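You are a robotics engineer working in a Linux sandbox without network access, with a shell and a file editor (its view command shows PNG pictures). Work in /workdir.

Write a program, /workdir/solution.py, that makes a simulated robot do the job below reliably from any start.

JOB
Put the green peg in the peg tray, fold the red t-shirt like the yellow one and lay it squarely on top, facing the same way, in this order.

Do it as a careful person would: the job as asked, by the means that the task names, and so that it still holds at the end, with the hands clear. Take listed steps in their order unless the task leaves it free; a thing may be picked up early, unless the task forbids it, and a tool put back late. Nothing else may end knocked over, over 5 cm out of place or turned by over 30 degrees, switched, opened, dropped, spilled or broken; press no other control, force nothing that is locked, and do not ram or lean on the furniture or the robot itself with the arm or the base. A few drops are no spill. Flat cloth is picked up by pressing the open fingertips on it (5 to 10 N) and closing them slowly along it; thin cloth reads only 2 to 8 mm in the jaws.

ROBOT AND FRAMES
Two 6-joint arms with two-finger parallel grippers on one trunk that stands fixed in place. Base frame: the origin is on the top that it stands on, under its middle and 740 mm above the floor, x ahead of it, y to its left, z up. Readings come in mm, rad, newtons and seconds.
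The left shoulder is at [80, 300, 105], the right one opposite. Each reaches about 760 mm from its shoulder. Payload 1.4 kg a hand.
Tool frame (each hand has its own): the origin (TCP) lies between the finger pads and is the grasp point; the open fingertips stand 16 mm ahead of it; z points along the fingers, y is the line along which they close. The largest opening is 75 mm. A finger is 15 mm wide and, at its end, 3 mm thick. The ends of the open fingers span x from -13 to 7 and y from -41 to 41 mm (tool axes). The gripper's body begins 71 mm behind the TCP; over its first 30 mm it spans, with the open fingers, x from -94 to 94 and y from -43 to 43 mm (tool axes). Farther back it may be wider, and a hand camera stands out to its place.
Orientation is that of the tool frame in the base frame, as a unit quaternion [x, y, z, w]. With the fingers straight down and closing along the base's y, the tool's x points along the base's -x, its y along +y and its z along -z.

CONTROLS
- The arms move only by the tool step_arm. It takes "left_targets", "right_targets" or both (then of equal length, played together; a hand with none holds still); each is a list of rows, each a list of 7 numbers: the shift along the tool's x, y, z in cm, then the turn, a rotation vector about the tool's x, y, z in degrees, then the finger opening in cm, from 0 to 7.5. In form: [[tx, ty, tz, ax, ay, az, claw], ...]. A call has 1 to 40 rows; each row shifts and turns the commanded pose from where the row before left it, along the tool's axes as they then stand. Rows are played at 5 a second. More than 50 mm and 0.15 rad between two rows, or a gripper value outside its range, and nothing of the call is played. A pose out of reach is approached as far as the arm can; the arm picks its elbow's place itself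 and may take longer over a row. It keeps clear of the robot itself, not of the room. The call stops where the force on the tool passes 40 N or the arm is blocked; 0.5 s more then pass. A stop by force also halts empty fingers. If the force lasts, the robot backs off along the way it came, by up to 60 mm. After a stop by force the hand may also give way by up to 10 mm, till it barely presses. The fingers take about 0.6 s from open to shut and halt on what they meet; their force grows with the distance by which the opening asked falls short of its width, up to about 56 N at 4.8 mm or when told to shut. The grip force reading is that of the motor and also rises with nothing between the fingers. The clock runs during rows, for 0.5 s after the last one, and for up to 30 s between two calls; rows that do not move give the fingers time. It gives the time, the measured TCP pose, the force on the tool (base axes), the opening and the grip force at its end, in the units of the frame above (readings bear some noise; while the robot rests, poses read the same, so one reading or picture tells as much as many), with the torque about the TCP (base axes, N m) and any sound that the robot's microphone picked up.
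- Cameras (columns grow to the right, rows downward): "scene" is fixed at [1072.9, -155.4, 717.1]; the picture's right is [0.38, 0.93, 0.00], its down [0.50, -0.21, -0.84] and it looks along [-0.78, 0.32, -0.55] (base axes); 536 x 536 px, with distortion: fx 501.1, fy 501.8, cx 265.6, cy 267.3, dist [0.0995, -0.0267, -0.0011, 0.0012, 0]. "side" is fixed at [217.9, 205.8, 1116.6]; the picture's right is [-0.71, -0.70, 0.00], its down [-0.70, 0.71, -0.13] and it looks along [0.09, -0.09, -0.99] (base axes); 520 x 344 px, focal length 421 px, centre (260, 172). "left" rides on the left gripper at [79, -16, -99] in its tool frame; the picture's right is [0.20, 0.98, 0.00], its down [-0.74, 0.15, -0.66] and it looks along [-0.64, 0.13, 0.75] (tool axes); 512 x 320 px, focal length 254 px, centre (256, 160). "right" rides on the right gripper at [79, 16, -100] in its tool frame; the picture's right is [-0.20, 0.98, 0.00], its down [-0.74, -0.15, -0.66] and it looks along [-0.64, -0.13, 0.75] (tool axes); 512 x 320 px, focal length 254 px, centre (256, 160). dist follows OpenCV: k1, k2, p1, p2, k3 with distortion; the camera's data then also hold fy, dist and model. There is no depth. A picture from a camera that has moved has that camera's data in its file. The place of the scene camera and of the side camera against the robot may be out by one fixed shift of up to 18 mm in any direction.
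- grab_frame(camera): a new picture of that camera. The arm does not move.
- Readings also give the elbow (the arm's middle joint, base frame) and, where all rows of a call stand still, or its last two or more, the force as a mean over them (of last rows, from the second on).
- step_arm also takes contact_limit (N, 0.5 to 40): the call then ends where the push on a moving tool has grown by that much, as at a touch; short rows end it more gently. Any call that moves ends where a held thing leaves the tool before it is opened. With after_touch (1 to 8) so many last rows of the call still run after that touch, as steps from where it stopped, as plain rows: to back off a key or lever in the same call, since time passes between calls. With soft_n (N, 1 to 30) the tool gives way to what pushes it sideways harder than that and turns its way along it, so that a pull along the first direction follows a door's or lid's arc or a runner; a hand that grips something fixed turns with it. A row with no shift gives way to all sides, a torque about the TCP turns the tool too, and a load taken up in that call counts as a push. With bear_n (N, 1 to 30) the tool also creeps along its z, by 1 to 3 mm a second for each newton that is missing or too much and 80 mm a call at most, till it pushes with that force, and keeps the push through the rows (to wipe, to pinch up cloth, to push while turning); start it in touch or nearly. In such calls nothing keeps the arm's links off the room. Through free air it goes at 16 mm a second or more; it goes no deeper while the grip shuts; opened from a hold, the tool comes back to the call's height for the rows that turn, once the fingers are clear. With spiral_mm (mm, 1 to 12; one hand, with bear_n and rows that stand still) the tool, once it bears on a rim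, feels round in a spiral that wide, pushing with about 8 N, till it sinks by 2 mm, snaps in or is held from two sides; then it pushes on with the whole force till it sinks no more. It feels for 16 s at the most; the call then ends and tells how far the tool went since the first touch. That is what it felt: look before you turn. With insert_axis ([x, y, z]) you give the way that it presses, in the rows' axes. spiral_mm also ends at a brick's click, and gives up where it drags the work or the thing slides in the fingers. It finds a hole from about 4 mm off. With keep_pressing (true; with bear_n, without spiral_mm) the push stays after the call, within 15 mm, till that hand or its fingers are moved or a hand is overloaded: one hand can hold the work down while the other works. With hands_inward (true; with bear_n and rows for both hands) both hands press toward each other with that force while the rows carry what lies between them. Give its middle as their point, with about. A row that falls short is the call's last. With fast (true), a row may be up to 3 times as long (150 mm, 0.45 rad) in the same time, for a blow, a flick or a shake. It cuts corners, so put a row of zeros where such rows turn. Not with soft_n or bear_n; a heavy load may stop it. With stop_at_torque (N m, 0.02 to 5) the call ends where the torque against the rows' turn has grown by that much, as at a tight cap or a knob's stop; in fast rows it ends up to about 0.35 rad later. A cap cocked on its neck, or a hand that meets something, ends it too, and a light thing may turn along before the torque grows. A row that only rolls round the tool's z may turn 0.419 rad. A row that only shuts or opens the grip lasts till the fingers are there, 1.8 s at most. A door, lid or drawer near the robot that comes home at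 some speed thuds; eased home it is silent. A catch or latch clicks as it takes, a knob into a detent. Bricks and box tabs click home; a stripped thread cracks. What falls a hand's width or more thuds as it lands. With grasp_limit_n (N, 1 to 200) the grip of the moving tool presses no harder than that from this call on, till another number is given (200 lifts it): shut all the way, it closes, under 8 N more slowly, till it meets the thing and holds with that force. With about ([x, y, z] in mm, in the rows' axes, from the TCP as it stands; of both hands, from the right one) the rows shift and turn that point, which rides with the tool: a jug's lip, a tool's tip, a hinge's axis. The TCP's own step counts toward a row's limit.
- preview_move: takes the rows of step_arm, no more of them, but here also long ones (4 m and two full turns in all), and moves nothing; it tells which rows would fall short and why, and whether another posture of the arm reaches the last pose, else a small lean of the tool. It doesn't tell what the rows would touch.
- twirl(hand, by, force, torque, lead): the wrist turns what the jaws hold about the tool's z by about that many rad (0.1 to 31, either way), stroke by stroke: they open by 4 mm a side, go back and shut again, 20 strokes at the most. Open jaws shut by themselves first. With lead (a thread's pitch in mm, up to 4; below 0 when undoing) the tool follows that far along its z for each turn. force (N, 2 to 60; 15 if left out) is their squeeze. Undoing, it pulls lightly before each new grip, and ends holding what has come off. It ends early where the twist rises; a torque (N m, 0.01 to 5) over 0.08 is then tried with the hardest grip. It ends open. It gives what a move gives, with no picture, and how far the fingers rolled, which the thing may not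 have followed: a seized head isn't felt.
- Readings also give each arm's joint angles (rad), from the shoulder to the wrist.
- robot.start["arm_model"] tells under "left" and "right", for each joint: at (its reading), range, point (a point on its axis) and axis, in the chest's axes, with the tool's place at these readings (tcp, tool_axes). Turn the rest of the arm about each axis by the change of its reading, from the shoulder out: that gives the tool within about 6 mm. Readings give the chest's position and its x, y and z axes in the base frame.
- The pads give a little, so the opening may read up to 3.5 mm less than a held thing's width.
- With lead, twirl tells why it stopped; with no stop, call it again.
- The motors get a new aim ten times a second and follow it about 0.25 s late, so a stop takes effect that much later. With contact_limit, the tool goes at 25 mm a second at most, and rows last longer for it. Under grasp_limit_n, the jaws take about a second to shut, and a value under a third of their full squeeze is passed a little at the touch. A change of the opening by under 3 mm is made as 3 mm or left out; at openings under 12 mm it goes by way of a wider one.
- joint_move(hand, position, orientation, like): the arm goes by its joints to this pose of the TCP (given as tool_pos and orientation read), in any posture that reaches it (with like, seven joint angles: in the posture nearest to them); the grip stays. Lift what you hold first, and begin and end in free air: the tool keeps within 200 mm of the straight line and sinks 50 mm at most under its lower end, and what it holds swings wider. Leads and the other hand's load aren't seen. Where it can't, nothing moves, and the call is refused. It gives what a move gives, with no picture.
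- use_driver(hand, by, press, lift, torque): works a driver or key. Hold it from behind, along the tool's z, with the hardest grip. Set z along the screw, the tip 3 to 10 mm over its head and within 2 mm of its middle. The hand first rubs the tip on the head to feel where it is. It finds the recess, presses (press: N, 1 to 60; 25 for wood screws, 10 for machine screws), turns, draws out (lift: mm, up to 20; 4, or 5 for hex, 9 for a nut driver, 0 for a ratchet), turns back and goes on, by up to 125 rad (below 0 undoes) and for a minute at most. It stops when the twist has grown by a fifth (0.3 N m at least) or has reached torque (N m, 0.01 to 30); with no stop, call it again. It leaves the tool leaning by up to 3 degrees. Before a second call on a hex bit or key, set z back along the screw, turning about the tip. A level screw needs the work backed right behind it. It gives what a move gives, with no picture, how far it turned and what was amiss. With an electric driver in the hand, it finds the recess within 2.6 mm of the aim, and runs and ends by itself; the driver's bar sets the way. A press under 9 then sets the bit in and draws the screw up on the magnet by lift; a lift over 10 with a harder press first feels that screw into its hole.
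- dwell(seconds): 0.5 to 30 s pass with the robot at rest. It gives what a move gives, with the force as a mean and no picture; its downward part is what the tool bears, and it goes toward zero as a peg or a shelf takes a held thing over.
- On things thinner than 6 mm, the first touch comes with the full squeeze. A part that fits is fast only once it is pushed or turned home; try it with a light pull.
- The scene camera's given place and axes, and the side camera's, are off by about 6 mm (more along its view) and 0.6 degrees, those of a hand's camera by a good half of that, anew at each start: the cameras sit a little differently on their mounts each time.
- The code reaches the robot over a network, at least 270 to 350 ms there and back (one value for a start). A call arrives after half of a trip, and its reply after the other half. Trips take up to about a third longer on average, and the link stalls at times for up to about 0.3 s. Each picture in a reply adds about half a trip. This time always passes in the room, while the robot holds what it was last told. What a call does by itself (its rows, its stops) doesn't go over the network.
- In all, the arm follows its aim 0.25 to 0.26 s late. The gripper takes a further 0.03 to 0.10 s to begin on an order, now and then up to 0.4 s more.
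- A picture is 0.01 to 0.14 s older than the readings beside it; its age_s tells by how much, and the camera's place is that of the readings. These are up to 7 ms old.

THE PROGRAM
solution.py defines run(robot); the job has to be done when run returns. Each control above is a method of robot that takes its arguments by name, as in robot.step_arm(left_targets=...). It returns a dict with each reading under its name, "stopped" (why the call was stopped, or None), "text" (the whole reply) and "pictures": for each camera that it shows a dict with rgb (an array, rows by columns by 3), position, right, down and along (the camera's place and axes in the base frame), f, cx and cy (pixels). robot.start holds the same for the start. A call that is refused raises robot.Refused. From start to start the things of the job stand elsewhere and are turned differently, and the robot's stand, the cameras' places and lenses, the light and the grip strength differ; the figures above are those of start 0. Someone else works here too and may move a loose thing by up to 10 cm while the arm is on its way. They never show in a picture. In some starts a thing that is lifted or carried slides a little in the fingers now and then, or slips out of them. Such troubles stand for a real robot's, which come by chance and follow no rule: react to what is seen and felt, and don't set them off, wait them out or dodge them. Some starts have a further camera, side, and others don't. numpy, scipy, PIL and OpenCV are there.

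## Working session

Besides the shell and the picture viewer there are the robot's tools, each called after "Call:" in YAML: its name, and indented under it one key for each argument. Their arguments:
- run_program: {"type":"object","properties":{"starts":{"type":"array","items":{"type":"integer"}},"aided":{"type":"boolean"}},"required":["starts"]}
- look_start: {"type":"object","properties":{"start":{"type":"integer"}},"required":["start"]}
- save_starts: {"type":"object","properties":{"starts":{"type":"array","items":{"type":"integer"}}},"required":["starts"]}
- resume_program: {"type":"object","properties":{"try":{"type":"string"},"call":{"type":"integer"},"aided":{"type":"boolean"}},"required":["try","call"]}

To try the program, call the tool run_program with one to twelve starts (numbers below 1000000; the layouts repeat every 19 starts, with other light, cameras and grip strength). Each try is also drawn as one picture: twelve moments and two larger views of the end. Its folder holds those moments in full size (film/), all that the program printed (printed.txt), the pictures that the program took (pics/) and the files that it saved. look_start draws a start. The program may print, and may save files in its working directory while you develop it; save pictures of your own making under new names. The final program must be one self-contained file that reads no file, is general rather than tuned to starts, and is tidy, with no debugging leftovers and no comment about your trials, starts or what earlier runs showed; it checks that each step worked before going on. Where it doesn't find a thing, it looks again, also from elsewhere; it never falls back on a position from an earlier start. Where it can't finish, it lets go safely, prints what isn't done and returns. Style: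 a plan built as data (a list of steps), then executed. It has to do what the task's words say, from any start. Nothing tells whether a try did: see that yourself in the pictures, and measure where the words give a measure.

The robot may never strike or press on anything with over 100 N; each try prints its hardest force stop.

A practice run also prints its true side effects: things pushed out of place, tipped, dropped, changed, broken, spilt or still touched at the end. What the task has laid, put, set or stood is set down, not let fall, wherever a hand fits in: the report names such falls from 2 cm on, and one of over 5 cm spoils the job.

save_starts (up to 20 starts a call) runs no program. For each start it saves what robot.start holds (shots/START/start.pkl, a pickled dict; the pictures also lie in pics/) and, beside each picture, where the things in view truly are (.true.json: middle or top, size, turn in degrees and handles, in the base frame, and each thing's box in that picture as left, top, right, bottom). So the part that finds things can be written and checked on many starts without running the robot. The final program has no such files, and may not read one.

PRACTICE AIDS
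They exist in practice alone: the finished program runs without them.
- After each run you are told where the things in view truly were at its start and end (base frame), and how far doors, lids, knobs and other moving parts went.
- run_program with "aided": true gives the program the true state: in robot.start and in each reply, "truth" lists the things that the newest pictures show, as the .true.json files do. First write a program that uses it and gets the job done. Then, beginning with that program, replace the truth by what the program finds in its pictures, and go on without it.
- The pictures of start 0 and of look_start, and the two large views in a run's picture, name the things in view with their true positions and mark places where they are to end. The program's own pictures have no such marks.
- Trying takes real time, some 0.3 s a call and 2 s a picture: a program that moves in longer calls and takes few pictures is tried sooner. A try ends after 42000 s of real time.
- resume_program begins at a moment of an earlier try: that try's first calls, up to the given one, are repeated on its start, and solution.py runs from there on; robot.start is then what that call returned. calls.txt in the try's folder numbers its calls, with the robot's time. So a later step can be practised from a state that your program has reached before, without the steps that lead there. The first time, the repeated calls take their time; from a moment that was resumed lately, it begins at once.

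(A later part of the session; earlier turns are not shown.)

```bash
cd /workdir; cat src/5_job.py; cat src/dbg.py; cat src/mk.sh; cat dev/r16.py
```

```text
# ----------------------------------------------------------------------------------- the job

VAR = dict(bite=34, sweep=1.0, rise=0.2, lean=0.6, strip=0, length=226, line=90, side=50, apex=140, high=155, force=8, gap=7, sign=1, span=250, reach=158)

PEG_LENGTH, PILE_SIZE = 100.0, (226.0, 186.0)


def edge_pinch(edge, inward, opening=None):
    """A pinch with the outer finger just on the cloth's edge, which it sweeps to the inner one."""
    opening = opening or VAR["bite"]
    return Pinch(edge * FLAT + inward * (opening / 2 + 5) + edge[2] * UP, inward, opening, VAR["sweep"] * inward * opening / 2)


def held_point(pinch):
    """The spot of the cloth that ends between the fingertips."""
    return pinch.point + pinch.closing * pinch.opening / 2


def pair(middle, angle, span):
    return {"left": middle + toward(angle) * span / 2, "right": middle - toward(angle) * span / 2}


def lifting(pinches, top, turn):
    """Stations from the pinches up to the places top, rising first."""
    stations = []
    for part, rise in ((0.0, 0.2), (0.1, 0.45), (0.3, 0.75), (0.6, 0.97)):
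        start = {hand: pinch.point for hand, pinch in pinches.items()}
        lines = [places["left"] - places["right"] for places in (start, top)]
        middle = sum((1 - part) * start[hand] + part * top[hand] for hand in HANDS) / 2
        span = length(lines[0] * FLAT) + (length(lines[1] * FLAT) - length(lines[0] * FLAT)) * part
        places = pair(middle * FLAT, bearing(lines[0]) + turn * (part + rise) / 2, span)
        stations.append(Station({hand: places[hand] + rise * top[hand][2] * UP for hand in HANDS}, turn * (part + rise) / 2))
    return stations


class Job(Bench):
    def find_pile(self, colours=("yellow",), height=PILE_RIM):
        """The pile, with its angle toward the collar."""
        field = self.map(colours, height)
        field[GRID[..., 1] > -20] = np.minimum(field[GRID[..., 1] > -20], 0)
        outlines = blobs(field, 6000)
        if not outlines:
            raise Setback("the pile is not in view")
        guess = Box(outlines[0].mean(0), math.pi / 2, PILE_SIZE)
        for step, reach in ((4, 70), (1, 8)):
            centre, angle, score = fit_shape(field, corners_of(PILE_SIZE), guess.centre,
                                             guess.angle + np.radians(step * np.arange(-7, 8)), reach, 200)
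            guess = Box(centre * FLAT + PILE_TOP * UP, angle, PILE_SIZE)
        self.pile = guess
        self.arms.boxes = [self.tray, self.pile]
        self.room = (self.pile.centre + corners_of(self.pile.size) @ turned(self.pile.angle)[:, :2].T)[:, 0].min()

    def find_furniture(self):
        self.tray = self.find_box(TRAY_COLOURS, TRAY_TOP, ((125, 185), (65, 115)))
        self.find_pile()
        self.home = self.pile

    def put_peg(self):
        arms = self.arms
        self.look()
        self.find_furniture()
        peg = self.find_box(["green"], PEG_TOP - 4, ((75, 135), (8, 34)))
        posture, pinches = self.stance({"left": Pinch(peg.centre * FLAT + 4 * UP, left_of(toward(peg.angle)), 0)})
        arms.travel(arms.shifted(posture, 62 * UP + 14 * left_of(pinches["left"].closing)), 70)
        seen = self.find_again(self.grab("left"), ["green"], peg._replace(size=(PEG_LENGTH, 18)))
        closing = left_of(toward(seen.angle))
        closing *= np.sign(closing @ pinches["left"].closing)
        posture = arms.through(posture, [{"left": gripping(seen.centre * FLAT + 4 * UP, closing)}])[0][0]
        self.settle(posture, 48)
        arms.move([Leg([arms.shifted(posture, 6 * UP)], 48, 14), Leg([posture], 48, 8), Leg([posture], 0)], grasp_limit_n=25)
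        if not 11 < arms.opening("left") < 22:
            raise Setback("the peg is not between the fingers")
        miss = (seen.centre - peg.centre) * FLAT
        self.offset += miss

        tray = self.tray._replace(centre=self.tray.centre + miss)
        posture, pinches = self.stance({"left": Pinch(tray.centre * FLAT + 10 * UP, left_of(toward(tray.angle)), 0)})
        arms.travel(arms.shifted(posture, 95 * UP + 25 * left_of(pinches["left"].closing) - 60 * pinches["left"].closing), 0)
        view = self.grab("left")
        tray = self.find_again(view, TRAY_COLOURS[:2], tray)
        closing = left_of(toward(tray.angle))
        closing *= np.sign(closing @ pinches["left"].closing)
        other = GRID[(view.map(["blue"], 18) > 0) & (np.linalg.norm(GRID - tray.centre * FLAT, axis=2) < 70)]
        aside = -13 * np.sign((other.mean(0) - tray.centre) @ closing) if len(other) > 30 else 0
        tip, axes = arms.pose("left")
        ahead = (GRID[view.map(["green"], tip[2] + 10) > 0] - tip) @ left_of(closing)
        slid = np.clip(np.percentile(ahead, 99.5) - PEG_LENGTH / 2, -30, 30) if len(ahead) > 20 else 0
        place = tray.centre * FLAT + aside * closing - slid * left_of(closing) + 10 * UP
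        posture = arms.through(posture, [{"left": gripping(place, closing)}])[0][0]
        arms.move([Leg([arms.shifted(posture, 60 * UP)], 0, 25)])
        self.settle(arms.shifted(posture, 8 * UP), 0)
        arms.move([Leg([arms.shifted(posture, 6 * UP)], 0, 14), Leg([posture], 0, 8), Leg([posture], 27),
                   Leg([arms.shifted(posture, 50 * UP)], 27, 20)], grasp_limit_n=200)
        self.look()
        self.find_furniture()

    def open_heap(self):
        outline = self.cloth(14)
        gaps = np.linalg.norm(outline[::2, None] - outline[::2], axis=2)
        ends = sorted(outline[::2][list(np.unravel_index(gaps.argmax(), gaps.shape))], key=lambda end: end @ at(1, 1))
        ends = [farthest(outline, end - other) for end, other in (ends, ends[::-1])]
        line = unit(ends[1] - ends[0])
        pinches = {"right": Pinch(ends[0] + 15 * line + UP, line, 55), "left": Pinch(ends[1] - 19 * line + UP, left_of(line), 55)}
        span, middle, edge = gaps.max() + 22, np.clip(self.room - 280, 200, 230), self.edge
        last = min(edge + 305, -50)
        way = [(edge - 75, 315, 0), (edge - 75, 185, 0), (edge - 20, 75, 0), (edge + 80, 38, 0), (edge + 180, 36, 0.04),
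               (last - 37, 30, 0.14), (last, 10, 0.2)]
        stations = [Station(pair(at(middle, inward, up), angle, span - 2 * index), angle - bearing(line))
                    for index, (inward, up, angle) in enumerate(way)]
        self.carry(pinches, [Leg(lifting(pinches, stations[0].places, -bearing(line)) + stations, 0)], opening=50, height=14)
        self.look()

    def bare_side(self):
        outline, edge = self.cloth(), self.edge
        sleeve = farthest(outline[outline[:, 0] > outline[:, 0].mean()], at(0.5, 1))
        hem = farthest(outline[outline[:, 1] < edge + 180], at(1, -0.35))
        line = unit(sleeve - hem)
        hem = hem + line * max(0, edge + 10 - hem[1]) / line[1]
        pinches = {"right": edge_pinch(hem + 20 * left_of(line) + 3 * UP, line, 46),
                   "left": Pinch(sleeve + 20 * inward_at(outline, sleeve) + 2 * UP, left_of(line), 46)}
        span = length(held_point(pinches["right"]) - pinches["left"].point) - 5
        rise, last, start = VAR["rise"] * span, min(edge + 305, -45), np.clip(self.room - 400, 100, 140)
        way = [(edge - 70, 310, 0, rise), (edge - 70, 180, 0, rise), (edge - 25, 70, 0.45 * rise, 0.8 * rise),
               (edge + 70, 38, 0.85 * rise, 0.45 * rise), (edge + 190, 36, rise, 15), (last - 35, 30, rise, 5), (last, 10, rise, 0)]
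        stations = []
        for inward, up, ahead, above in way:
            ahead = min(ahead, 0.5 * start - 72 - inward)
            along = math.sqrt(span ** 2 - ahead ** 2 - above ** 2)
            stations.append(Station({"right": at(start, inward, up), "left": at(start + along, inward + ahead, up + above)},
                                    math.atan2(ahead, along) - bearing(line)))
        self.carry(pinches, [Leg(lifting(pinches, stations[0].places, -bearing(line)) + stations, 0)], opening=46)
        self.look()

    def fold_in_half(self):
        outline, edge = self.cloth(), self.edge
        corner = farthest(outline, at(-1, -0.8))
        seam, along_seam = line_through(stretch(outline, corner, -40, -190))
        up = unit(along_seam - left_of(line_through(stretch(outline, corner, 40, 190))[1]))
        across = left_of(up)
        neck = farthest(outline[np.abs((outline - seam) @ across - 110) < 40], up)
        middle = neck - VAR["length"] * up
        points = {hand: crossing(outline, middle, side * across) - 22 * side * across for hand, side in (("left", 1), ("right", -1))}
        points["right"] += across * max(0, edge + 26 - points["right"][1])
        widest = (neck - points["right"]) @ across + 48 - 104 - edge - 135 if VAR["sign"] < 0 else 250
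        points["left"] = points["right"] + across * min(VAR["span"], max(widest, 185), length(points["left"] - points["right"]))
        pinches = {hand: Pinch(point + 3 * UP, up, 42) for hand, point in points.items()}
        span, start = length(points["left"] - points["right"]) + 2, sum(points.values()) / 2
        end = at(100, min(-104 - span / 2, edge + 165))
        top = end + 210 * ALONG
        self.middle = end + 100 * ALONG + ((neck - start) @ across + 48) * INWARD
        stations = [Station(pair((1 - part) * start + part * top + height * UP, bearing(across) - part * bearing(up), span),
                            -part * bearing(up), hinge=across) for part, height in ((0, 50), (0.05, 120), (0.3, 200), (0.7, 250), (1, 245))]
        way = [(215, 212, 0.4), (185, 190, 0.8), (135, 152, 1), (75, 100, 1), (28, 45, 1), (0, 20, 1)]
        laying = [Station(pair(end + ahead * ALONG + height * UP, math.pi / 2, span), -bearing(up), -UP + lean * VAR["lean"] * ALONG, across)
                  for ahead, height, lean in way]
        self.take(pinches, [Leg(stations + laying, 0)])
        self.lead([Leg(stations, 0, 40)])
        self.lead([Leg(laying, 0, 32)])
        self.release(laying[-1], -26 * ALONG, 30)
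        self.look()

    def stroke(self, start, end, opening, force=0.0, pointing=-UP):
        """Slide the left fingertips from start to end, pressing down with force or else just clear of the table."""
        arms, way = self.arms, unit(end - start)
        closing = left_of(way if opening else unit(((start + end) / 2 - FOOT["left"]) * FLAT))
        posture, pinches = self.stance({"left": Pinch(start, closing, opening, pointing=pointing)})
        arms.travel(arms.shifted(posture, 45 * UP), opening)
        arms.move([Leg([arms.shifted(posture, 14 * UP)], opening, 16), Leg([posture], opening, 7),
                   Leg([pressing(posture, force or 4)], opening, 9)])
        rise = 0 if force else arms.pose("left")[0][2] + VAR["gap"]
        goals = [{"left": gripping(start + part * (end - start) + rise * UP, pinches["left"].closing, pointing)} for part in np.linspace(0, 1, 6)]
        postures = arms.through(posture, goals)[0]
        aims = [pressing(one, force) for one in postures]
        arms.move([Leg(aims[:1], opening, 9), Leg(aims[1:], opening, 14)], most=2 * WATCHED_ROWS)
        arms.move([Leg([arms.shifted(arms.posture(["left"]), 25 * UP - 8 * way * (force == 0))], opening, 14),
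                   Leg([arms.raised(postures[-1], 130)], opening)])

    def slide_pile(self, goal):
        way = unit(goal - self.pile.centre)
        lead = 20 * way + 4 * left_of(way)
        self.stroke(self.pile.centre + lead, goal + lead + 2.5 * VAR["force"] * way, 0, VAR["force"])
        self.look()
        self.find_pile()

    def make_room(self):
        if self.room < 450:
            self.slide_pile(self.pile.centre + (520 - self.room) * ALONG)

    def fetch_pile(self):
        self.slide_pile(at(np.clip(np.percentile(self.cloth()[:, 0], 97) + 112, 395, 430), self.edge + 160, PILE_TOP))

    def lay_on_pile(self):
        outline, pile = self.cloth(8), self.pile
        fold, side = line_through(stretch(outline, crossing(outline, self.middle, -ALONG), -100, 60))
        up, sign = -left_of(side), VAR["sign"]
        expected = self.middle + (VAR["length"] - 11 - (self.middle - fold) @ up) * up + 8 * UP
        neck, clarity = self.views[0].collar(expected, up, 36)
        if clarity < 0.2:
            neck = expected
        foot = fold + side * ((neck - fold) @ side + sign * VAR["line"])
        points = {hand: foot + ahead * up for hand, ahead in (("right", 17), ("left", VAR["reach"]))}
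        line, span = unit(points["left"] - points["right"]), length(points["left"] - points["right"])
        pinches = {hand: Pinch(point + 4 * UP, left_of(line), VAR["side"]) for hand, point in points.items()}
        collar = toward(pile.angle)
        across, turn = -sign * left_of(collar), pile.angle - bearing(line)
        centre = pile.centre + collar * (span / 2 + 17 - ((neck - fold) @ up + 3) / 2)

        def station(beyond, height, lean=0.0):
            return Station(pair(centre + beyond * across + height * UP, pile.angle, span + 2), turn, -UP + lean * VAR["lean"] * across * (sign > 0), line)

        laying = ([(-110, 330), (-60, 290), (15, 218), (70, 205), (VAR["apex"] - 13, 178), (VAR["apex"], VAR["high"])],
                  [(89, 150, 0.4), (29, 95, 1), (-4, 50, 1), (-48, 40, 1), (-76, 24, 1)])
        inward, outward = ([station(*one) for one in part] for part in laying)
        start, top = sum(points.values()) / 2, sum(inward[0].places.values()) / 2
        lift = [Station(pair((1 - part) * start + part * top * FLAT - sign * back * side + rise * top[2] * UP, bearing(line) + swing * turn, span + 2), swing * turn, hinge=line)
                for part, back, rise, swing in ((0, 5, 0.15, 0), (0, 25, 0.4, 0), (0.1, 60, 0.7, 0.05), (0.4, 50, 0.95, 0.35), (0.7, 25, 1, 0.7))]
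        route = [Leg(lift + inward[:1], 0, 40), Leg(inward[1:], 0, 30), Leg(outward, 0, 28)]

        posture, self.pinches = self.stance(pinches, route)
        here = dict(self.misses)
        self.misses = {hand: np.zeros(3) for hand in HANDS}
        ending = self.arms.through(posture, [{hand: goal_at(one, hand, pinch, 0) for hand, pinch in self.pinches.items()}
                                             for leg in route for one in leg.postures])[0][-1]
        self.line_up(self.arms.shifted(ending, -12 * UP), 0, PILE_RIM, "yellow")
        there, self.misses = self.misses, here
        self.arms.park()
        self.take(pinches, route, 6)
        self.lead([Leg(lift[:3], 0, 40)])
        self.misses = there
        self.lead([Leg(lift[3:] + inward[:1], 0, 40)])
        self.grab("scene")
        self.lead(route[1:2])
        self.grab("scene")
        self.grab("side")
        self.lead(route[2:])
        self.grab("scene")
        self.release(outward[-1], -26 * across, 32)
        self.look()

    def return_pile(self):
        self.arms.boxes = [self.tray]
        for _ in range(4):
            rest = (self.home.centre - self.pile.centre) * FLAT
            if rest[0] < 22:
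                break
            way = toward(np.clip(bearing(rest), -0.25, 0.25))
            start = self.pile.centre * FLAT - 135 * way
            self.stroke(start, start + (rest @ way / math.ceil(rest @ way / 200) + 45) * way, 72, 0, -UP + 0.55 * way)
            self.look()
            self.find_pile(("yellow", "red", "blue"), 45)
            self.arms.boxes = [self.tray]


PLAN = [Job.put_peg, Job.make_room, Job.open_heap, Job.bare_side, Job.fold_in_half, Job.fetch_pile, Job.lay_on_pile, Job.return_pile]


# ======================= development only =======================
import builtins, time, traceback, pickle
np.set_printoptions(precision=1, suppress=True, linewidth=200)
def log(*a):
    with open('log.txt', 'a') as f: builtins.print(*a, file=f)
PEGS=[(252,-82),(206,-194),(263,-172),(315,-24),(235,-58),(181,-95),(191,-144),(225,153),(117,15),(317,-69),(196,-209),(171,18),(165,81),(273,-64),(156,-32),(247,-120),(233,-151),(59,-107),(191,6)]
DBG = dict(tag='', t0=time.time(), truth={}, n=0)
def layout(robot):
    p = [t for t in robot.start['truth'] if t['name'] == 'green peg'][0]['centre']
    return int(np.argmin([math.hypot(p[0] - a, p[1] - b) for a, b in PEGS]))
def wrap(cls, name, after=None, before=None):
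    inner = getattr(cls, name)
    def outer(self, *a, **k):
        if before: before(self, *a, **k)
        r = None
        try:
            r = inner(self, *a, **k); return r
        finally:
            if after: after(self, r, *a, **k)
    setattr(cls, name, outer)
def after_play(s, r, paths, **k):
    r = s.reading; DBG['n'] += 1
    extra = [l[:200] for l in r['text'].split('\n') if l and not l.startswith(('left_', 'right_', 'chest', 'clock', 'left joints', 'right joints'))]
    log(f"[{r['clock']:.1f}s real {time.time()-DBG['t0']:.0f}] {DBG['tag']} rows {len(next(iter(paths.values())))}", (r['stopped'] or '')[:150], extra or '')
def after_move(s, r, legs, **k):
    for h, q in legs[-1].postures[-1].items():
        p, R = s.pose(h); p1, R1 = pose_of(h, q)
        log('    ', h, 'at', p, 'err', p - p1, 'jerr', np.degrees(joints_for(h, p, R) - q), 'tilt', round(math.degrees(math.acos(min(1, -R[2, 2])))), 'open', s.opening(h), 'F', np.array(s.reading[h + '_wrist_force']))
wrap(Arms, 'play', after_play); wrap(Arms, 'move', after_move)
def tt(p): return (TO_TABLE @ p).round().astype(int).tolist()
def grab(self, camera):
    shift = self.offset * (camera == "side")
    r = self.robot.grab_frame(camera=camera); DBG['n'] += 1
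    for t in r.get('truth', []):
        if 'centre' in t: DBG['truth'][t['name']] = t
    t = DBG['truth'].get('red t-shirt')
    if t and camera == 'side':
        log('   truth', [tt(p) for p in t['own_corners']], 'neck', tt(t['neck']), 'open', t['lies_open'], 'top', t['top_z'], {k: v for k, v in t.items() if k not in ('name', 'centre', 'corners', 'own_corners', 'neck', 'lies_open', 'top_z', 'box')} or '')
    with open('snaps.txt', 'a') as f: builtins.print(repr((DBG['tag'], (camera,), DBG['truth'])), file=f)
    with open('states.pkl', 'ab') as f: pickle.dump((DBG['tag'], camera, DBG['n'], {k: v for k, v in self.arms.reading.items() if k != 'pictures'}, shift, self.whites, self.edge), f)
    view = View(camera, r['pictures'][camera], self.arms, self.whites[camera], shift); self.whites[camera] = view.white
    return view
if 'Bench' in globals():
    Bench.grab = grab
    wrap(Bench, 'miss', lambda s, r, hand, point, *a: log('   miss', hand, point, '->', r))
    wrap(Bench, 'find_box', lambda s, r, c, *a: log('   box', c, r))
    wrap(Bench, 'find_again', lambda s, r, v, c, box, *a: log('   again', c, r and (r.centre - box.centre, round(math.degrees(r.angle - box.angle)))))
    wrap(Bench, 'look', lambda s, r: s.grab('scene') if DBG['tag'] in DBG.get('scene', ()) else None)
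    wrap(Bench, 'take', before=lambda s, pinches, *a, **k: log('   pinch', {h: (p.point, round(math.degrees(bearing(p.closing)))) for h, p in pinches.items()}))
def drive(robot, plan, job=None):
    job = job or Job(robot)
    for step in plan:
        DBG['tag'] = step.__name__
        for attempt in range(3):
            log('==', step.__name__, attempt, 'call', DBG['n'])
            try:
                step(job); break
            except Setback as e:
                log('   SETBACK', e)
                try: job.let_go(); job.look()
                except Setback as e2: log('   SETBACK in let_go', e2); return job
                if 'slipped' in str(e) or 'left the tool' in str(e): return job
            except Exception:
                log(traceback.format_exc()); return job
        else:
            if step is not Job.put_peg: return job
    return job
def after_through(s, r, posture, stations, idle=None):
    if idle is not None: return
    for q, st in zip(r[0], stations):
        for h in q:
            e = length(pose_of(h, q[h])[0] - st[h].tip)
            if e > 2: log('   SHORT', DBG['tag'], h, st[h].tip, round(e))
    ws = [(q['left'], st['left'].wishes[3]) for q, st in zip(r[0], stations) if 'left' in st and len(st['left'].wishes) > 3]
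    if ws: log('   hinge off/tilt', [(round(math.degrees(math.acos(min(1, pose_of('left', q)[1] @ w[0] @ w[1])))), round(math.degrees(math.acos(-pose_of('left', q)[1][2, 2])))) for q, w in ws])
def after_stance(s, r, pinches, *a):
    for h, q in r[0].items():
        R = pose_of(h, q)[1]; tilt = math.degrees(math.acos(min(1, -R[2, 2]))); off = math.degrees(math.acos(min(1, R[:, 1] @ r[1][h].closing))); slant = math.degrees(math.asin(R[2, 1]))
        if tilt > 30 or off > 10 or abs(slant) > 2: log('   STANCE', DBG['tag'], h, pinches[h].point, 'tilt', round(tilt), 'off', round(off), 'slant', round(slant, 1))
wrap(Arms, 'through', after_through); wrap(Bench, 'stance', after_stance)
#!/bin/sh
cd /workdir; cat src/[0-9]_*.py "$@" > solution.py
wrap(Job,'find_pile',lambda s,r,*a: log('   pile',s.pile.centre,round(math.degrees(s.pile.angle)),'true',[(tt(DBG['truth'][n]['centre']),DBG['truth'][n]['yaw']+45) for n in ('folded yellow t-shirt','folded blue t-shirt') if n in DBG['truth']]))
wrap(View,'collar',lambda s,r,near,*a: log('   collar',near,'->',r))
def run(robot):
    n=layout(robot)
    if n in (1,4,6,7,10,11): VAR.update(sign=-1, span={1:220,10:220}.get(n,250))
    DBG['scene']=('lay_on_pile','return_pile')
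    log('VARIANT',n,VAR); drive(robot,PLAN)
```

```bash
cd /workdir; cat dev/fin.py; echo ------; cat dev/last.py; echo ------; cat dev/fake2.py; echo -----; cat dev/rep.py; echo ----; cat dev/ed.py; ls runs | grep 016; ls runs/016_start58 runs/016_start58/pics
```

```text
"""python3 dev/fin.py RUN: packet against the pile, after laying and at the end"""
import sys; sys.path.insert(0,'/workdir/dev')
from rep import *
run=sys.argv[1]; only=sys.argv[2:]; ims=[]
for d in sorted(glob.glob(f'/workdir/runs/{run}_start*'),key=lambda d:int(d.split('start')[1])):
    s=d.split('start')[1]
    if only and s not in only: continue
    st=states(run,s); side=[x for x in st if x['cam']=='side']
    names=[x['tag'] for x in side]
    if 'lay_on_pile' not in names: continue
    lay=[x for x in side if x['tag']=='lay_on_pile'][-1]; end=side[-1]; sc=[x for x in st if x['cam']=='scene']
    line=f'{s:>4}'
    for x in (lay,end):
        T=x['truth']; r=T['red t-shirt']; c=S.TO_TABLE@r['centre']; cs=np.array([S.TO_TABLE@p for p in r['corners']])
        Vv,Uu=np.meshgrid(np.arange(c[1]+160,c[1]-160,-1.),np.arange(c[0]-150,c[0]+150,1.),indexing='ij'); v=view(x)
        im=cv2.remap(v.picture['rgb'][:,:,::-1].copy(),v.pixels(np.dstack([Uu,Vv,0*Uu+55])),None,cv2.INTER_CUBIC); im=np.uint8(np.clip(im*(170/np.percentile(im,80)),0,255))
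        px=lambda p:(int(p[0]-c[0]+150),int(c[1]+160-p[1]))
        cv2.polylines(im,[np.array([px(p) for p in cs])],True,(0,255,0),1)
        if x is lay:
            y=T['folded yellow t-shirt']; yc=S.TO_TABLE@y['centre']; a=math.radians(y['yaw']+45); up=S.toward(a); rt=-S.left_of(up)
            cv2.polylines(im,[np.array([px(yc+p[0]*up+p[1]*rt) for p in S.corners_of((229,189))])],True,(0,255,255),1)
            e=[S.length((cs[i]-cs[i-1])[:2]) for i in range(4)]; n=S.TO_TABLE@r['neck']
            line+=' size %3d x %3d top %d off (%+3d %+3d) edges -u %+3d +u %+3d low %+3d high %+3d neck %+3d yaw %d'%(min(e[:2]),max(e[:2]),r['top_z'],(c-yc)@rt,(c-yc)@up,-((cs-yc)@rt).min()-94,((cs-yc)@rt).max()-94,-((cs-yc)@up).min()-114,((cs-yc)@up).max()-114,(n-c)@rt,y['yaw']+45)
        cv2.putText(im,s,(5,15),0,0.5,(0,255,255),1); ims.append(im)
    if sc:
        x=sc[-1]; v=view(x); p=v.pixels(c[None])[0]; im=cv2.getRectSubPix(v.picture['rgb'][:,:,::-1].copy(),(225,240),tuple(map(float,p))); im=cv2.resize(im,(300,320),interpolation=cv2.INTER_CUBIC)
        ims.append(np.uint8(np.clip(im*(170/np.percentile(im,80)),0,255)))
    else: ims.append(ims[-1]*0)
    print(line)
cv2.imwrite('/workdir/dev/o.png',mont(ims,6))
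------
"""python3 dev/last.py RUN tag,tag starts [kw]: last side map of each tag, one row a start"""
import sys,glob,cv2,numpy as np
sys.path.insert(0,'/workdir/dev')
from show import *
run,tags=sys.argv[1:3]; rest=sys.argv[3:]; only=[a for a in rest if a.isdigit()]; kw=dict(res=2.0,u0=-40,u1=580,v0=-420,v1=80); kw.update((a.split('=')[0],float(a.split('=')[1])) for a in rest if '=' in a); cols=int(kw.pop('cols',0)); ims=[]; tags=tags.split(',')
for d in sorted(glob.glob(f'/workdir/runs/{run}_start*'),key=lambda d:int(d.split('start')[1].split('_')[0])):
    s=d.split('start')[1]
    if only and s not in only: continue
    sn=snaps(d)
    for tag in tags:
        hit=[x for x in sn if x[0]==tag and 'side' in x[1]]
        if hit:
            im,px=uvmap(load(hit[-1][1]['side']),**kw); t=hit[-1][2].get('red t-shirt')
            if t:
                for k,p in enumerate(t['own_corners']+[t['neck']]): cv2.putText(im,'0123n'[k],tuple(np.add(px(p@U,p@V),(-4,4)).tolist()),0,0.4,(0,255,0),1)
            cv2.putText(im,s+' '+tag,(5,15),0,0.5,(0,255,255),1); ims.append(im)
        elif len(tags)>1 and ims: ims.append(np.zeros_like(ims[-1]))
cv2.imwrite('/workdir/dev/o.png',mont(ims,cols or (len(tags) if len(tags)>2 else 4)))
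------
"""dry run: kinematic stand-in with drawn maps. python3 dev/fake2.py [-v] starts"""
import sys,pickle,json,glob,os,numpy as np,importlib.util,time,math,cv2
from scipy.spatial.transform import Rotation as Rot
sys.path.insert(0,'/workdir/dev')
from col import truth
def loadsol():
    spec=importlib.util.spec_from_file_location('sol','/workdir/solution.py'); S=importlib.util.module_from_spec(spec); spec.loader.exec_module(S); return S
HALF=[(0,15),(60,-5),(148,35),(243,115),(190,198),(148,178),(148,413)]
def shirt(stage,job):
    if stage in ('put_peg','make_room'): return None
    e=job.edge
    def st(pts,o,deg):
        up=S.toward(math.radians(deg)); return [S.at(*o)-t*up+s*S.left_of(up) for s,t in pts]
    other=[(-s,t) for s,t in HALF[::-1]]; inner=[(0,15),(60,-5),(93,10),(84,413)]; o2=(min(job.room-70,455)+35,0)
    d=np.clip(job.room-280,200,230)-215; b=np.clip(job.room-400,100,140); deg=-15 if e>-350 else -8
    hb=S.at(b-15,e+335)+413*S.toward(math.radians(deg))-148*S.left_of(S.toward(math.radians(deg)))
    B=st([(225,140),(190,198),(148,178),(148,413)]+other[:-1],hb[:2]+S.at(0,0 if S.VAR['strip'] else min(305,-45-e)-312)[:2],deg)
    vs=min(-112-(175-2*22)/2,e+165); vo=job.middle[1] if hasattr(job,"middle") else 0
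    U=st([(0,15),(60,-5),(93,10),(88,214),(-88,214),(-93,10),(-60,-5)],(300,vs),0) if S.VAR['strip'] else st([(0,15),(60,-5),(148,35),(190,20),(200,120),(148,178),(148,214),(-148,214),(-148,178),(-200,120),(-190,20),(-148,35),(-60,-5)],(300,vo),0)
    return {'bare_side':[(65+d,-100),(370+d,-28),(372+d,-80),(345+d,-92),(470+d,-280),(300+d,-420),(150+d,-420),(80+d,-280),(0+d,-280)],
      'fold_sides':B if job.arms.opening('left')>10 else st(inner+other,(o2[0]-5,e+322),4.6),
      'fold_in_half':st(inner+[(-s,t) for s,t in inner[::-1]],(o2[0],e+150),4.6) if S.VAR['strip'] else B,'fetch_pile':U,'lay_on_pile':U}.get(stage)
class Fake:
    class Refused(Exception): pass
    def __init__(s,n):
        s.start=pickle.load(open(f'/workdir/shots/{n}/start.pkl','rb')); s.T=truth(n)
        s.start['truth']=list(s.T.values()); s.r=dict(s.start); s.r['text']=''; s.warn={}
    def say(s,*a):
        key=(S.DBG['tag'],a[0],a[1])
        if key not in s.warn: s.warn[key]=1; S.log('WARN',S.DBG['tag'],*a)
    def step_arm(s,**k):
        r=dict(s.r); P={}
        for h in S.HANDS:
            if h+'_targets' in k:
                p=np.array(r[h+'_tool_pos']);R=Rot.from_quat(r[h+'_orientation']).as_matrix(); rows=k[h+'_targets']; assert 0<len(rows)<=40; P[h]=[]
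                for row in rows:
                    m=3 if k.get('fast') else 1
                    assert np.linalg.norm(row[:3])<=5*m and np.radians(np.linalg.norm(row[3:6]))<=0.15*m and 0<=row[6]<=7.5,row
                    p=p+R@np.array(row[:3])*10; R=R@Rot.from_rotvec(np.radians(row[3:6])).as_matrix()
                    A=S.TO_TABLE@R; tip=S.TO_TABLE@p+A@S.TIP; q=S.joints_for(h,tip,A); P[h].append(q); t,_,b=S.chain(h,q); b=b[0]
                    if min((q-S.LOW).min(),(S.HIGH-q).min())<0.012 or S.length(t[0]-tip)>1: s.say('LIMIT',h,tip,np.degrees(q))
                    c=(np.linalg.norm(np.cross(b,S.POLE),axis=1)-S.RADII).min()
                    if c<52: s.say('POLE',h,tip,round(c))
                    if S.length((tip-S.FOOT[h])[:2])<195 and tip[2]<200: s.say('OWN',h,tip)
                r[h+'_tool_pos']=p.tolist(); r[h+'_orientation']=Rot.from_matrix(R).as_quat().tolist(); r[h+'_opening']=max(16 if S.DBG['tag']=='put_peg' else 3,row[6]*10)
        for h in S.HANDS:
            if h not in P:
                A=S.TO_TABLE@Rot.from_quat(r[h+'_orientation']).as_matrix(); P[h]=[S.joints_for(h,S.TO_TABLE@r[h+'_tool_pos']+A@S.TIP,A)]*len(rows)
        a,b=(S.chain(h,np.array(P[h]))[2] for h in S.HANDS); G=np.linalg.norm(a[:,:,None]-b[:,None],axis=3)-S.RADII[:,None]-S.RADII; c=G.min(); i=np.unravel_index(G.argmin(),G.shape)
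        if c<24: s.say('CLOSE',S.DBG['n'],round(c),'row,ballL,ballR',[int(x) for x in i],'of',len(rows),[S.chain(h,P[h][i[0]])[0][0] for h in S.HANDS])
        r['clock']+=0.85+0.2*len(rows); s.r=r; return r
    def grab_frame(s,camera): return s.start
    def dwell(s,seconds): return s.r
def patch(f):
    def draw(pts):
        m=np.full(S.GRID_SHAPE,-1,np.float32); cv2.fillPoly(m,[S.cell_of(np.array([S.at(*p[:2]) for p in pts]))],1); return m
    def rect(n):
        t=f.T[n]; return S.TO_TABLE@t['centre']+S.corners_of(t['size'][:2])@S.turned(math.radians(t['yaw']-45))[:,:2].T
    def mp(job,colours,height,views=None):
        c=colours[0]
        if c=='red':
            pts=shirt(S.DBG['tag'],job)
            if pts is None:
                t=f.T['red t-shirt']; oc=np.array(t['own_corners']); A=S.unit((S.TO_TABLE@(oc[3]-oc[2]))*S.FLAT)
                pts=[S.TO_TABLE@t['centre']+a*A+b*S.left_of(A) for a,b in [(-154,35),(-90,-60),(-20,-110),(50,-50),(117,0),(112,30),(0,90),(-100,75)]]
        elif c=='yellow' and hasattr(f,'pile'): pts=f.pile+S.corners_of((189,229))@S.turned(0.05)[:,:2].T
        else: pts=rect({'green':'green peg','brown':'peg tray','yellow':'folded yellow t-shirt'}[c])
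        return np.where(S.GRID[...,1]<job.edge,np.float32(-1),draw(pts))
    S.Bench.map=mp
    def moved(job,r,start,end,*a,**k): f.pile=job.pile.centre+(end-start)-S.unit(end-start)*(15 if a[1] else 35)
    S.wrap(S.Job,'stroke',moved)
    S.View.collar=lambda v,near,up,reach:(near,0.5)
    S.View.front_edge=lambda v: -332. if (S.TO_TABLE@f.T['folded yellow t-shirt']['centre'])[1]>-190 else -382.
if __name__=='__main__':
    os.makedirs('/tmp/fk',exist_ok=True); os.chdir('/tmp/fk')
    for n in [int(a) for a in sys.argv[1:] if a.isdigit()]:
        for x in glob.glob('*'): os.remove(x)
        S=loadsol(); t=time.time(); f=Fake(n); patch(f); S.run(f); print('start',n,'cpu',round(time.time()-t,1),'clock',round(f.r['clock'],1))
        print(''.join(l[:200].rstrip()+'\n' for l in open('log.txt') if '-v' in sys.argv or not l.startswith(('     ','   truth','   box','   again','   miss','   pinch','[','==','VAR'))),end='')
-----
"""rebuild the Views of a run: states(run,start) -> [(tag,cam,n,reading,picture,shift,whites,edge,truth)]"""
import sys,pickle,glob,numpy as np,cv2,math
sys.path.insert(0,'/workdir/dev')
from vt import S,R,paint
from show import snaps,load
from mont import mont
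def states(run,s):
    d=f'/workdir/runs/{run}_start{s}'; out=[]; f=open(d+'/states.pkl','rb')
    for tag,got,truth in snaps(d):
        try: t,cam,n,reading,shift,whites,edge=pickle.load(f)[:7]
        except EOFError: break
        out.append(dict(tag=t,cam=cam,n=n,reading=reading,pic=load(got[cam]),shift=shift,whites=whites,edge=edge,truth=truth,file=got[cam]))
    return out
def view(x,own=False): return S.View(x['cam'],x['pic'],S.Arms(R(x['reading'])),x['whites'][x['cam']],x['shift'])
----
def sub(f,a,b,n=1):
    f='/workdir/src/'+f if '/' not in f else f
    s=open(f).read(); assert a in s,(f,a); open(f,'w').write(s.replace(a,b) if n==0 else s.replace(a,b,n))
def block(f,start,end,new):
    """replace from start up to (not including) end"""
    f='/workdir/src/'+f if '/' not in f else f
    s=open(f).read(); i=s.index(start); j=s.index(end,i+1) if end else len(s); open(f,'w').write(s[:i]+new+s[j:])
016_start57
016_start58
016_start59
016_start60
016_start61
016_start62
016_start63
016_start64
016_start66
016_start67
016_start68
016_start71
runs/016_start58:
calls.txt
film
film.png
log.txt
pics
printed.txt
snaps.txt
solution.py
states.pkl

runs/016_start58/pics:
000_left.json
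000_left.png
000_right.json
000_right.png
000_scene.json
000_scene.png
000_side.json
000_side.png
002_side.json
002_side.png
005_left.json
005_left.png
012_left.json
012_left.png
019_side.json
019_side.png
022_right.json
022_right.png
023_left.json
023_left.png
036_side.json
036_side.png
039_right.json
039_right.png
040_left.json
040_left.png
053_side.json
053_side.png
056_left.json
056_left.png
057_right.json
057_right.png
068_side.json
068_side.png
076_side.json
076_side.png
078_right.json
078_right.png
079_left.json
079_left.png
084_right.json
084_right.png
085_left.json
085_left.png
093_scene.json
093_scene.png
095_scene.json
095_scene.png
096_side.json
096_side.png
098_scene.json
098_scene.png
101_side.json
101_side.png
102_scene.json
102_scene.png
109_side.json
109_side.png
110_scene.json
110_scene.png
```

```bash
cd /workdir; cut -c1-230 runs/016_start63/log.txt | sed -n '/== fetch_pile/,$p'
```

```text
== fetch_pile 0 call 46
   STANCE fetch_pile left [ 758.  -172.2   42. ] tilt 37 off 1 slant 0.0
[134.8s real 2533] fetch_pile rows 18  
     left at [ 758.6 -174.4  102.5] err [ 0.6 -2.2 15.5] jerr [-0.3 -1.3 -0.3 -0.1  0.3  0.5] tilt 43 open 0.0 F [-8.5 -1.3 -1.8]
[138.9s real 2547] fetch_pile rows 16  
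     left at [ 753.7 -167.2   36.9] err [ 25.5 -16.6  50.7] jerr [-0.1 -3.9 -0.7 -5.1  0.   0.1] tilt 36 open 0.0 F [-5.7 -1.6  7.2]
[145.2s real 2583] fetch_pile rows 27  
     left at [ 396.8 -175.6   36.6] err [18.3 -1.9 12.3] jerr [ 1.  -1.7 -0.7 -0.6  2.9  0.8] tilt 4 open 0.0 F [ 6.8 -0.1  7.2]
[147.3s real 2611] fetch_pile rows 6  
     left at [ 375.4 -178.9  138.2] err [-1.5 -3.6  8.2] jerr [ 0.2 -0.7 -0.9  0.  -1.2 -0.3] tilt 6 open 0.0 F [-0.5  0.2 -0.5]
[150.8s real 2620] fetch_pile rows 13  
     left at [475.  300.4 237.6] err [-2.5 -5.9  4.6] jerr [-0.1 -0.8 -0.7  1.2 -0.9 -0.4] tilt 46 open 0.0 F [ 0.5 -0.3  2.9]
     right at [-136.  -538.6  244.9] err [-0.6 -1.5 -0.7] jerr [-0.3  0.4 -0.2 -0.   0.3 -0.1] tilt 45 open 30.2 F [-1.3  1.5 -2.5]
   truth [[243, -59, 2], [254, -334, -27], [185, -350, -106], [211, -13, 1]] neck [292, -218, 2] open 0.47 top 30.0 
   pile [ 414. -168.   42.] 106 true [([765, -165, 31], 98.0), ([757, -165, 10], 95.0)]
== lay_on_pile 0 call 52
   collar [ 292.3 -202.2    8. ] -> (array([ 299.8, -212.7,    8. ]), 0.7001641392707825)
   hinge off/tilt [(5, 17), (2, 41), (29, 42), (48, 23), (67, 19), (57, 19), (33, 34), (20, 39)]
   hinge off/tilt [(2, 28), (28, 43), (12, 48), (6, 27), (11, 23), (6, 19), (6, 19), (7, 18)]
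   hinge off/tilt [(3, 24), (4, 28), (8, 38), (4, 42), (3, 46), (12, 48), (10, 40), (9, 28), (7, 25), (10, 24), (9, 24), (9, 35), (7, 18), (6, 19), (7, 18), (7, 18)]
[158.2s real 2637] lay_on_pile rows 27  
     right at [ 513.8 -242.7  103.4] err [ 0.  -2.4  7.4] jerr [-0.1 -0.8  0.3 -0.2 -0.5  0.2] tilt 52 open 0.0 F [-6.9 -5.5 -0.6]
     left at [ 470.  -102.4   95.5] err [-4.4  0.4 -0.5] jerr [ 0.2 -0.1  0.2  0.4 -1.3  0.2] tilt 19 open 0.0 F [-0.1 -0.3  2.4]
   miss right [ 513.8 -240.3   54. ] -> [-5.5 -7.1  0. ]
   miss left [ 474.4 -102.8   54. ] -> [-7.9 -2.3  0. ]
[165.1s real 2654] lay_on_pile rows 24  
     left at [474.7 307.3 239.1] err [-2.8  0.9  6.2] jerr [ 0.4 -0.8 -0.6  0.3  0.1  0. ] tilt 46 open 0.0 F [0.9 1.1 3.3]
     right at [-137.5 -534.   245.7] err [-2.1  3.   0. ] jerr [ 0.  -0.6  0.2  0.4 -0.4 -0.8] tilt 45 open 0.0 F [1.9 0.2 3.4]
   pinch {'right': (array([  89. , -290.9,    4. ]), 87), 'left': (array([ 229.8, -298.9,    4. ]), 87)}
   hinge off/tilt [(5, 17), (2, 41), (29, 42), (48, 23), (67, 19), (57, 19), (33, 34), (20, 39)]
   hinge off/tilt [(2, 28), (28, 43), (12, 48), (6, 27), (11, 23), (6, 19), (6, 19), (7, 18)]
[173.6s real 2673] lay_on_pile rows 37  
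     right at [  74.4 -290.7   39.8] err [-4.6  0.2 -6.2] jerr [ 0.2  1.   0.3  0.5 -0.5  0.3] tilt 27 open 50.2 F [ 2.3 -1.7  2.3]
     left at [ 237.7 -304.9   53.6] err [ 6.  -6.   7.6] jerr [ 0.2 -0.2 -1.4 -0.1  1.3 -0.4] tilt 20 open 50.1 F [-5.7  4.  -0.8]
   miss right [  89.  -290.9    4. ] -> [-14.4  -8.6   0. ]
   miss left [ 229.8 -298.9    4. ] -> [-3.8 -9.8  0. ]
[176.1s real 2681] lay_on_pile rows 2  
     right at [  76.1 -298.5   35.3] err [1.5 1.  1.3] jerr [ 0.5 -0.1 -0.1 -0.1 -0.3  0.4] tilt 29 open 50.2 F [2.4 3.4 1. ]
     left at [ 227.1 -314.5   37.8] err [ 1.2 -5.9  3.8] jerr [ 0.2  0.3 -1.4 -0.  -0.1  0.4] tilt 22 open 50.1 F [-5.5  5.7 -2. ]
[177.6s real 2685] lay_on_pile rows 2  
     right at [  72.8 -299.    20.2] err [-1.8  0.5 -3.8] jerr [-0.3  0.6  0.3 -0.2  0.6 -0.5] tilt 28 open 50.2 F [-2.1  1.3  1.8]
     left at [ 228.4 -309.4   28.2] err [ 2.5 -0.8  4.2] jerr [ 0.2 -0.9  0.7 -0.5  0.3  0. ] tilt 21 open 50.1 F [-1.6  2.4  0.6]
[180.2s real 2765] lay_on_pile rows 9  
     right at [  75.1 -298.6   -1.1] err [19.5 -2.6 12.2] jerr [ 0.2 -0.4 -1.5 -2.2 -0.   1. ] tilt 28 open 3.6 F [ 0.8 -0.8 11.7]
     left at [ 226.1 -310.8    6.3] err [-3.1 -7.7 24.6] jerr [-0.2 -2.3 -1.3  0.6 -0.5  0.1] tilt 24 open 4.8 F [-1.3 -0.2  9.1]
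   hinge off/tilt [(3, 22), (4, 24), (8, 31)]
[182.9s real 2855] lay_on_pile rows 9  
     right at [ 119.  -232.4  260.7] err [5.3 0.7 0.3] jerr [-0.1  0.2  0.  -1.1  0.2  0.2] tilt 29 open 3.0 F [-1.4 -2.9 -3.5]
     left at [ 265.7 -222.6  264.6] err [-1.4  6.1  4.2] jerr [-0.2 -0.4 -0.9  1.6  0.1 -0.3] tilt 30 open 4.2 F [ 1.9 -2.1  4.8]
   hinge off/tilt [(56, 43), (6, 46), (10, 49)]
[189.4s real 3048] lay_on_pile rows 23  
     right at [ 543.3 -241.5  360. ] err [  2.3  -3.5 -12. ] jerr [-0.3  0.4 -0.8  3.1  0.3  0.1] tilt 95 open 2.7 F [-7.3 -4.6 -2.5]
     left at [497.7 -99.1 366.8] err [-1.5 -3.3 -5.2] jerr [-0.2  1.  -0.7  1.  -0.8  0.5] tilt 48 open 3.9 F [-3.7  1.3 -7.8]
   hinge off/tilt [(9, 41), (9, 28), (0, 25), (7, 23), (7, 24)]
[193.4s real 3237] lay_on_pile rows 12  
     right at [ 300.4 -308.4  192.3] err [-0.3 -1.5 -4.7] jerr [-0.   1.  -0.9  1.  -0.4 -0.8] tilt 33 open 2.6 F [7.  5.3 4.1]
     left at [ 259.2 -165.1  198.2] err [ 0.4 -0.5  1.2] jerr [ 0.   0.  -0.3  0.1  0.1 -0. ] tilt 24 open 3.8 F [ 4.1 -2.3  4.1]
   truth [[415, -104, 64], [268, -127, 150], [317, -165, 82], [480, -151, 43]] neck [256, -99, 116] open 0.27 top 214.0 
   hinge off/tilt [(5, 21), (7, 18), (6, 19), (7, 18), (7, 18)]
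[197.6s real 3464] lay_on_pile rows 11  
     right at [ 500.8 -246.2   62.2] err [-7.5  1.2 -3.8] jerr [-0.  -0.1 -0.5  2.8  0.3 -0.1] tilt 49 open 2.6 F [-8.1 -7.1 -1.3]
     left at [ 463.6 -105.6   66.3] err [-2.9 -0.5  0.3] jerr [-0.3 -0.5  0.6 -0.3 -0.2 -0.3] tilt 19 open 3.8 F [ 0.1 -1.   2.8]
   hinge off/tilt [(7, 18)]
   hinge off/tilt [(7, 18)]
   hinge off/tilt [(7, 18), (7, 18)]
[200.5s real 3581] lay_on_pile rows 7  
     right at [ 553.2 -293.   143.8] err [ -1.   -8.3 -22.2] jerr [-0.6  1.3  0.4  0.7 -0.1  0.1] tilt 70 open 31.6 F [ 6.7  4.  -0.3]
     left at [485.3 -52.  172.2] err [-0.3 -2.8  6.2] jerr [-0.3 -0.6 -0.7 -0.  -0.1 -0.3] tilt 20 open 32.0 F [-2.  -1.4 -0.9]
[206.1s real 3595] lay_on_pile rows 23  
     left at [475.9 306.2 239.6] err [-1.6 -0.2  6.7] jerr [-0.3 -0.6 -0.7  0.3  0.6  0. ] tilt 46 open 32.0 F [1.  1.  4.2]
     right at [-137.3 -534.9  247.8] err [-1.9  2.2  2.2] jerr [ 0.1 -0.4 -0.3  0.5 -0.7  0.1] tilt 46 open 31.6 F [ 1.8 -1.1  2.7]
   truth [[416, -108, 43], [421, -83, 43], [387, -151, 50], [479, -147, 43]] neck [366, -72, 43] open 0.28 top 73.0 
== return_pile 0 call 74
[214.4s real 3618] return_pile rows 31  
     left at [ 278.8 -166.3   46.2] err [-0.2  1.7  1.2] jerr [-0.1  0.2 -0.5  1.1 -0.1  0.1] tilt 29 open 69.5 F [ 1.4 -0.3  2.5]
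[216.7s real 3625] return_pile rows 7  
     left at [ 277.  -168.1    4. ] err [ 4.1 -3.4 16.1] jerr [-0.4 -1.3 -0.8  1.8  2.7  0.2] tilt 29 open 69.5 F [ 0.5 -2.7 10.2]
[222.2s real 3780] return_pile rows 23  
     left at [ 502.4 -170.1    8.2] err [-3.6 -2.1 -2.9] jerr [-0.2 -0.1  0.5 -0.6 -1.1 -0. ] tilt 28 open 69.5 F [-6.4  1.8  0. ]
[224.2s real 3797] return_pile rows 6  
     left at [ 505.3 -171.6  135.2] err [-0.7 -3.6  5.2] jerr [-0.3 -0.3 -0.5 -0.3  0.1 -0.3] tilt 29 open 69.5 F [ 0.  -0.4 -0.4]
[230.3s real 3810] return_pile rows 26  
     left at [476.6 306.9 240.9] err [-0.8  0.6  7.9] jerr [ 0.4 -0.8 -0.7 -0.1 -0.5  1. ] tilt 47 open 69.5 F [0.8 1.2 3.2]
     right at [-131.7 -538.9  244. ] err [ 3.7 -1.9 -1.7] jerr [ 0.6  0.4  0.2 -0.5  0.2 -0.3] tilt 45 open 31.6 F [-0.8  1.9 -1.9]
   truth [[630, -110, 43], [640, -87, 43], [592, -145, 50], [682, -162, 43]] neck [588, -63, 43] open 0.27 top 73.0 
   pile [ 620. -172.   42.] 100 true [([404, -170, 31], 103.0), ([396, -171, 10], 100.0)]
[235.8s real 3825] return_pile rows 16  
     left at [ 483.6 -172.9   43.6] err [-1.5  2.5 -1.4] jerr [-0.1 -0.1  0.4  0.2  0.1 -0.3] tilt 29 open 69.5 F [ 0.7 -0.1  1.5]
[239.2s real 3833] return_pile rows 8  
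     left at [ 483.9 -177.2    4.3] err [ 6.8 -9.9 16.9] jerr [-0.2 -1.8 -0.8 -0.9  0.9  0.3] tilt 29 open 72.2 F [0.6 0.4 6.5]
[244.7s real 3926] return_pile rows 22  
     left at [ 678.1 -173.3   25.3] err [-10.  -3.  14.] jerr [-0.6 -1.6 -0.4  2.3 -1.1  0.1] tilt 28 open 72.3 F [-10.8  -2.5   1.5]
[247.1s real 3950] return_pile rows 7  
     left at [ 692.8 -172.2  137.8] err [ 4.7 -2.   7.8] jerr [ 0.2 -0.1 -0.9 -0.6 -0.  -0.1] tilt 40 open 72.4 F [-1.5 -0.3 -2.1]
[250.8s real 3956] return_pile rows 14  
     left at [477.4 307.6 241.9] err [-0.   1.3  8.9] jerr [ 0.3 -1.5  0.1 -1.2 -0.  -0.4] tilt 48 open 72.4 F [ 0.5 -0.1  3.6]
     right at [-136.6 -535.5  246.2] err [-1.2  1.6  0.6] jerr [ 0.1 -0.3  0.   0.2 -0.5  0.5] tilt 45 open 31.6 F [ 1.6  0.  -1.7]
   truth [[801, -121, 43], [813, -99, 43], [761, -154, 50], [851, -176, 43]] neck [762, -72, 43] open 0.28 top 73.0 
   pile [ 806. -178.   42.] 92 true [([404, -170, 31], 103.0), ([396, -171, 10], 100.0)]
```

```bash
cd /workdir; cp -r src dev/src_016; python3 dev/fin.py 016
```

```text
  57 size 178 x 213 top 79 off ( -4 -11) edges -u  +7 +u  -7 low  +0 high -14 neck  +7 yaw 97
  58 size 162 x 223 top 77 off ( +7  -9) edges -u -17 +u  -1 low  +4 high  +0 neck  +0 yaw 96
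  59 size 170 x 226 top 85 off ( -5 -27) edges -u  -2 +u -12 low +18 high -20 neck +33 yaw 100
  60 size 171 x 224 top 82 off ( +0 -19) edges -u  -8 +u  -2 low +11 high -14 neck +15 yaw 95
  61 size 146 x 187 top 78 off (+23 -19) edges -u -28 +u  +9 low +12 high -18 neck -36 yaw 93
  62 size 194 x 247 top 75 off (+31 -30) edges -u  -2 +u +32 low +26 high -11 neck -26 yaw 104
  63 size 163 x 197 top 73 off (+17 -12) edges -u -14 +u +16 low +12 high -14 neck -31 yaw 103
  64 size 187 x 259 top 86 off (+19 -31) edges -u  -5 +u +43 low +74 high  -7 neck -74 yaw 101
  66 size 176 x 217 top 71 off ( +1 -38) edges -u  -5 +u  -5 low +28 high -38 neck +18 yaw 89
  67 size 157 x 208 top 80 off (+18 -23) edges -u -16 +u  +9 low +22 high -10 neck -47 yaw 102
  68 size 155 x 204 top 80 off ( +8 -13) edges -u -21 +u  +9 low  +9 high  -9 neck -11 yaw 96
  71 size 177 x 216 top 79 off (-11 -11) edges -u  +6 +u -11 low  +2 high -13 neck +19 yaw 96/workdir/dev/fin.py:16: RuntimeWarning: divide by zero encountered in scalar divide
  im=cv2.remap(v.picture['rgb'][:,:,::-1].copy(),v.pixels(np.dstack([Uu,Vv,0*Uu+55])),None,cv2.INTER_CUBIC); im=np.uint8(np.clip(im*(170/np.percentile(im,80)),0,255))
/workdir/dev/fin.py:16: RuntimeWarning: invalid value encountered in multiply
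  im=cv2.remap(v.picture['rgb'][:,:,::-1].copy(),v.pixels(np.dstack([Uu,Vv,0*Uu+55])),None,cv2.INTER_CUBIC); im=np.uint8(np.clip(im*(170/np.percentile(im,80)),0,255))
/workdir/dev/fin.py:16: RuntimeWarning: invalid value encountered in cast
  im=cv2.remap(v.picture['rgb'][:,:,::-1].copy(),v.pixels(np.dstack([Uu,Vv,0*Uu+55])),None,cv2.INTER_CUBIC); im=np.uint8(np.clip(im*(170/np.percentile(im,80)),0,255))
```

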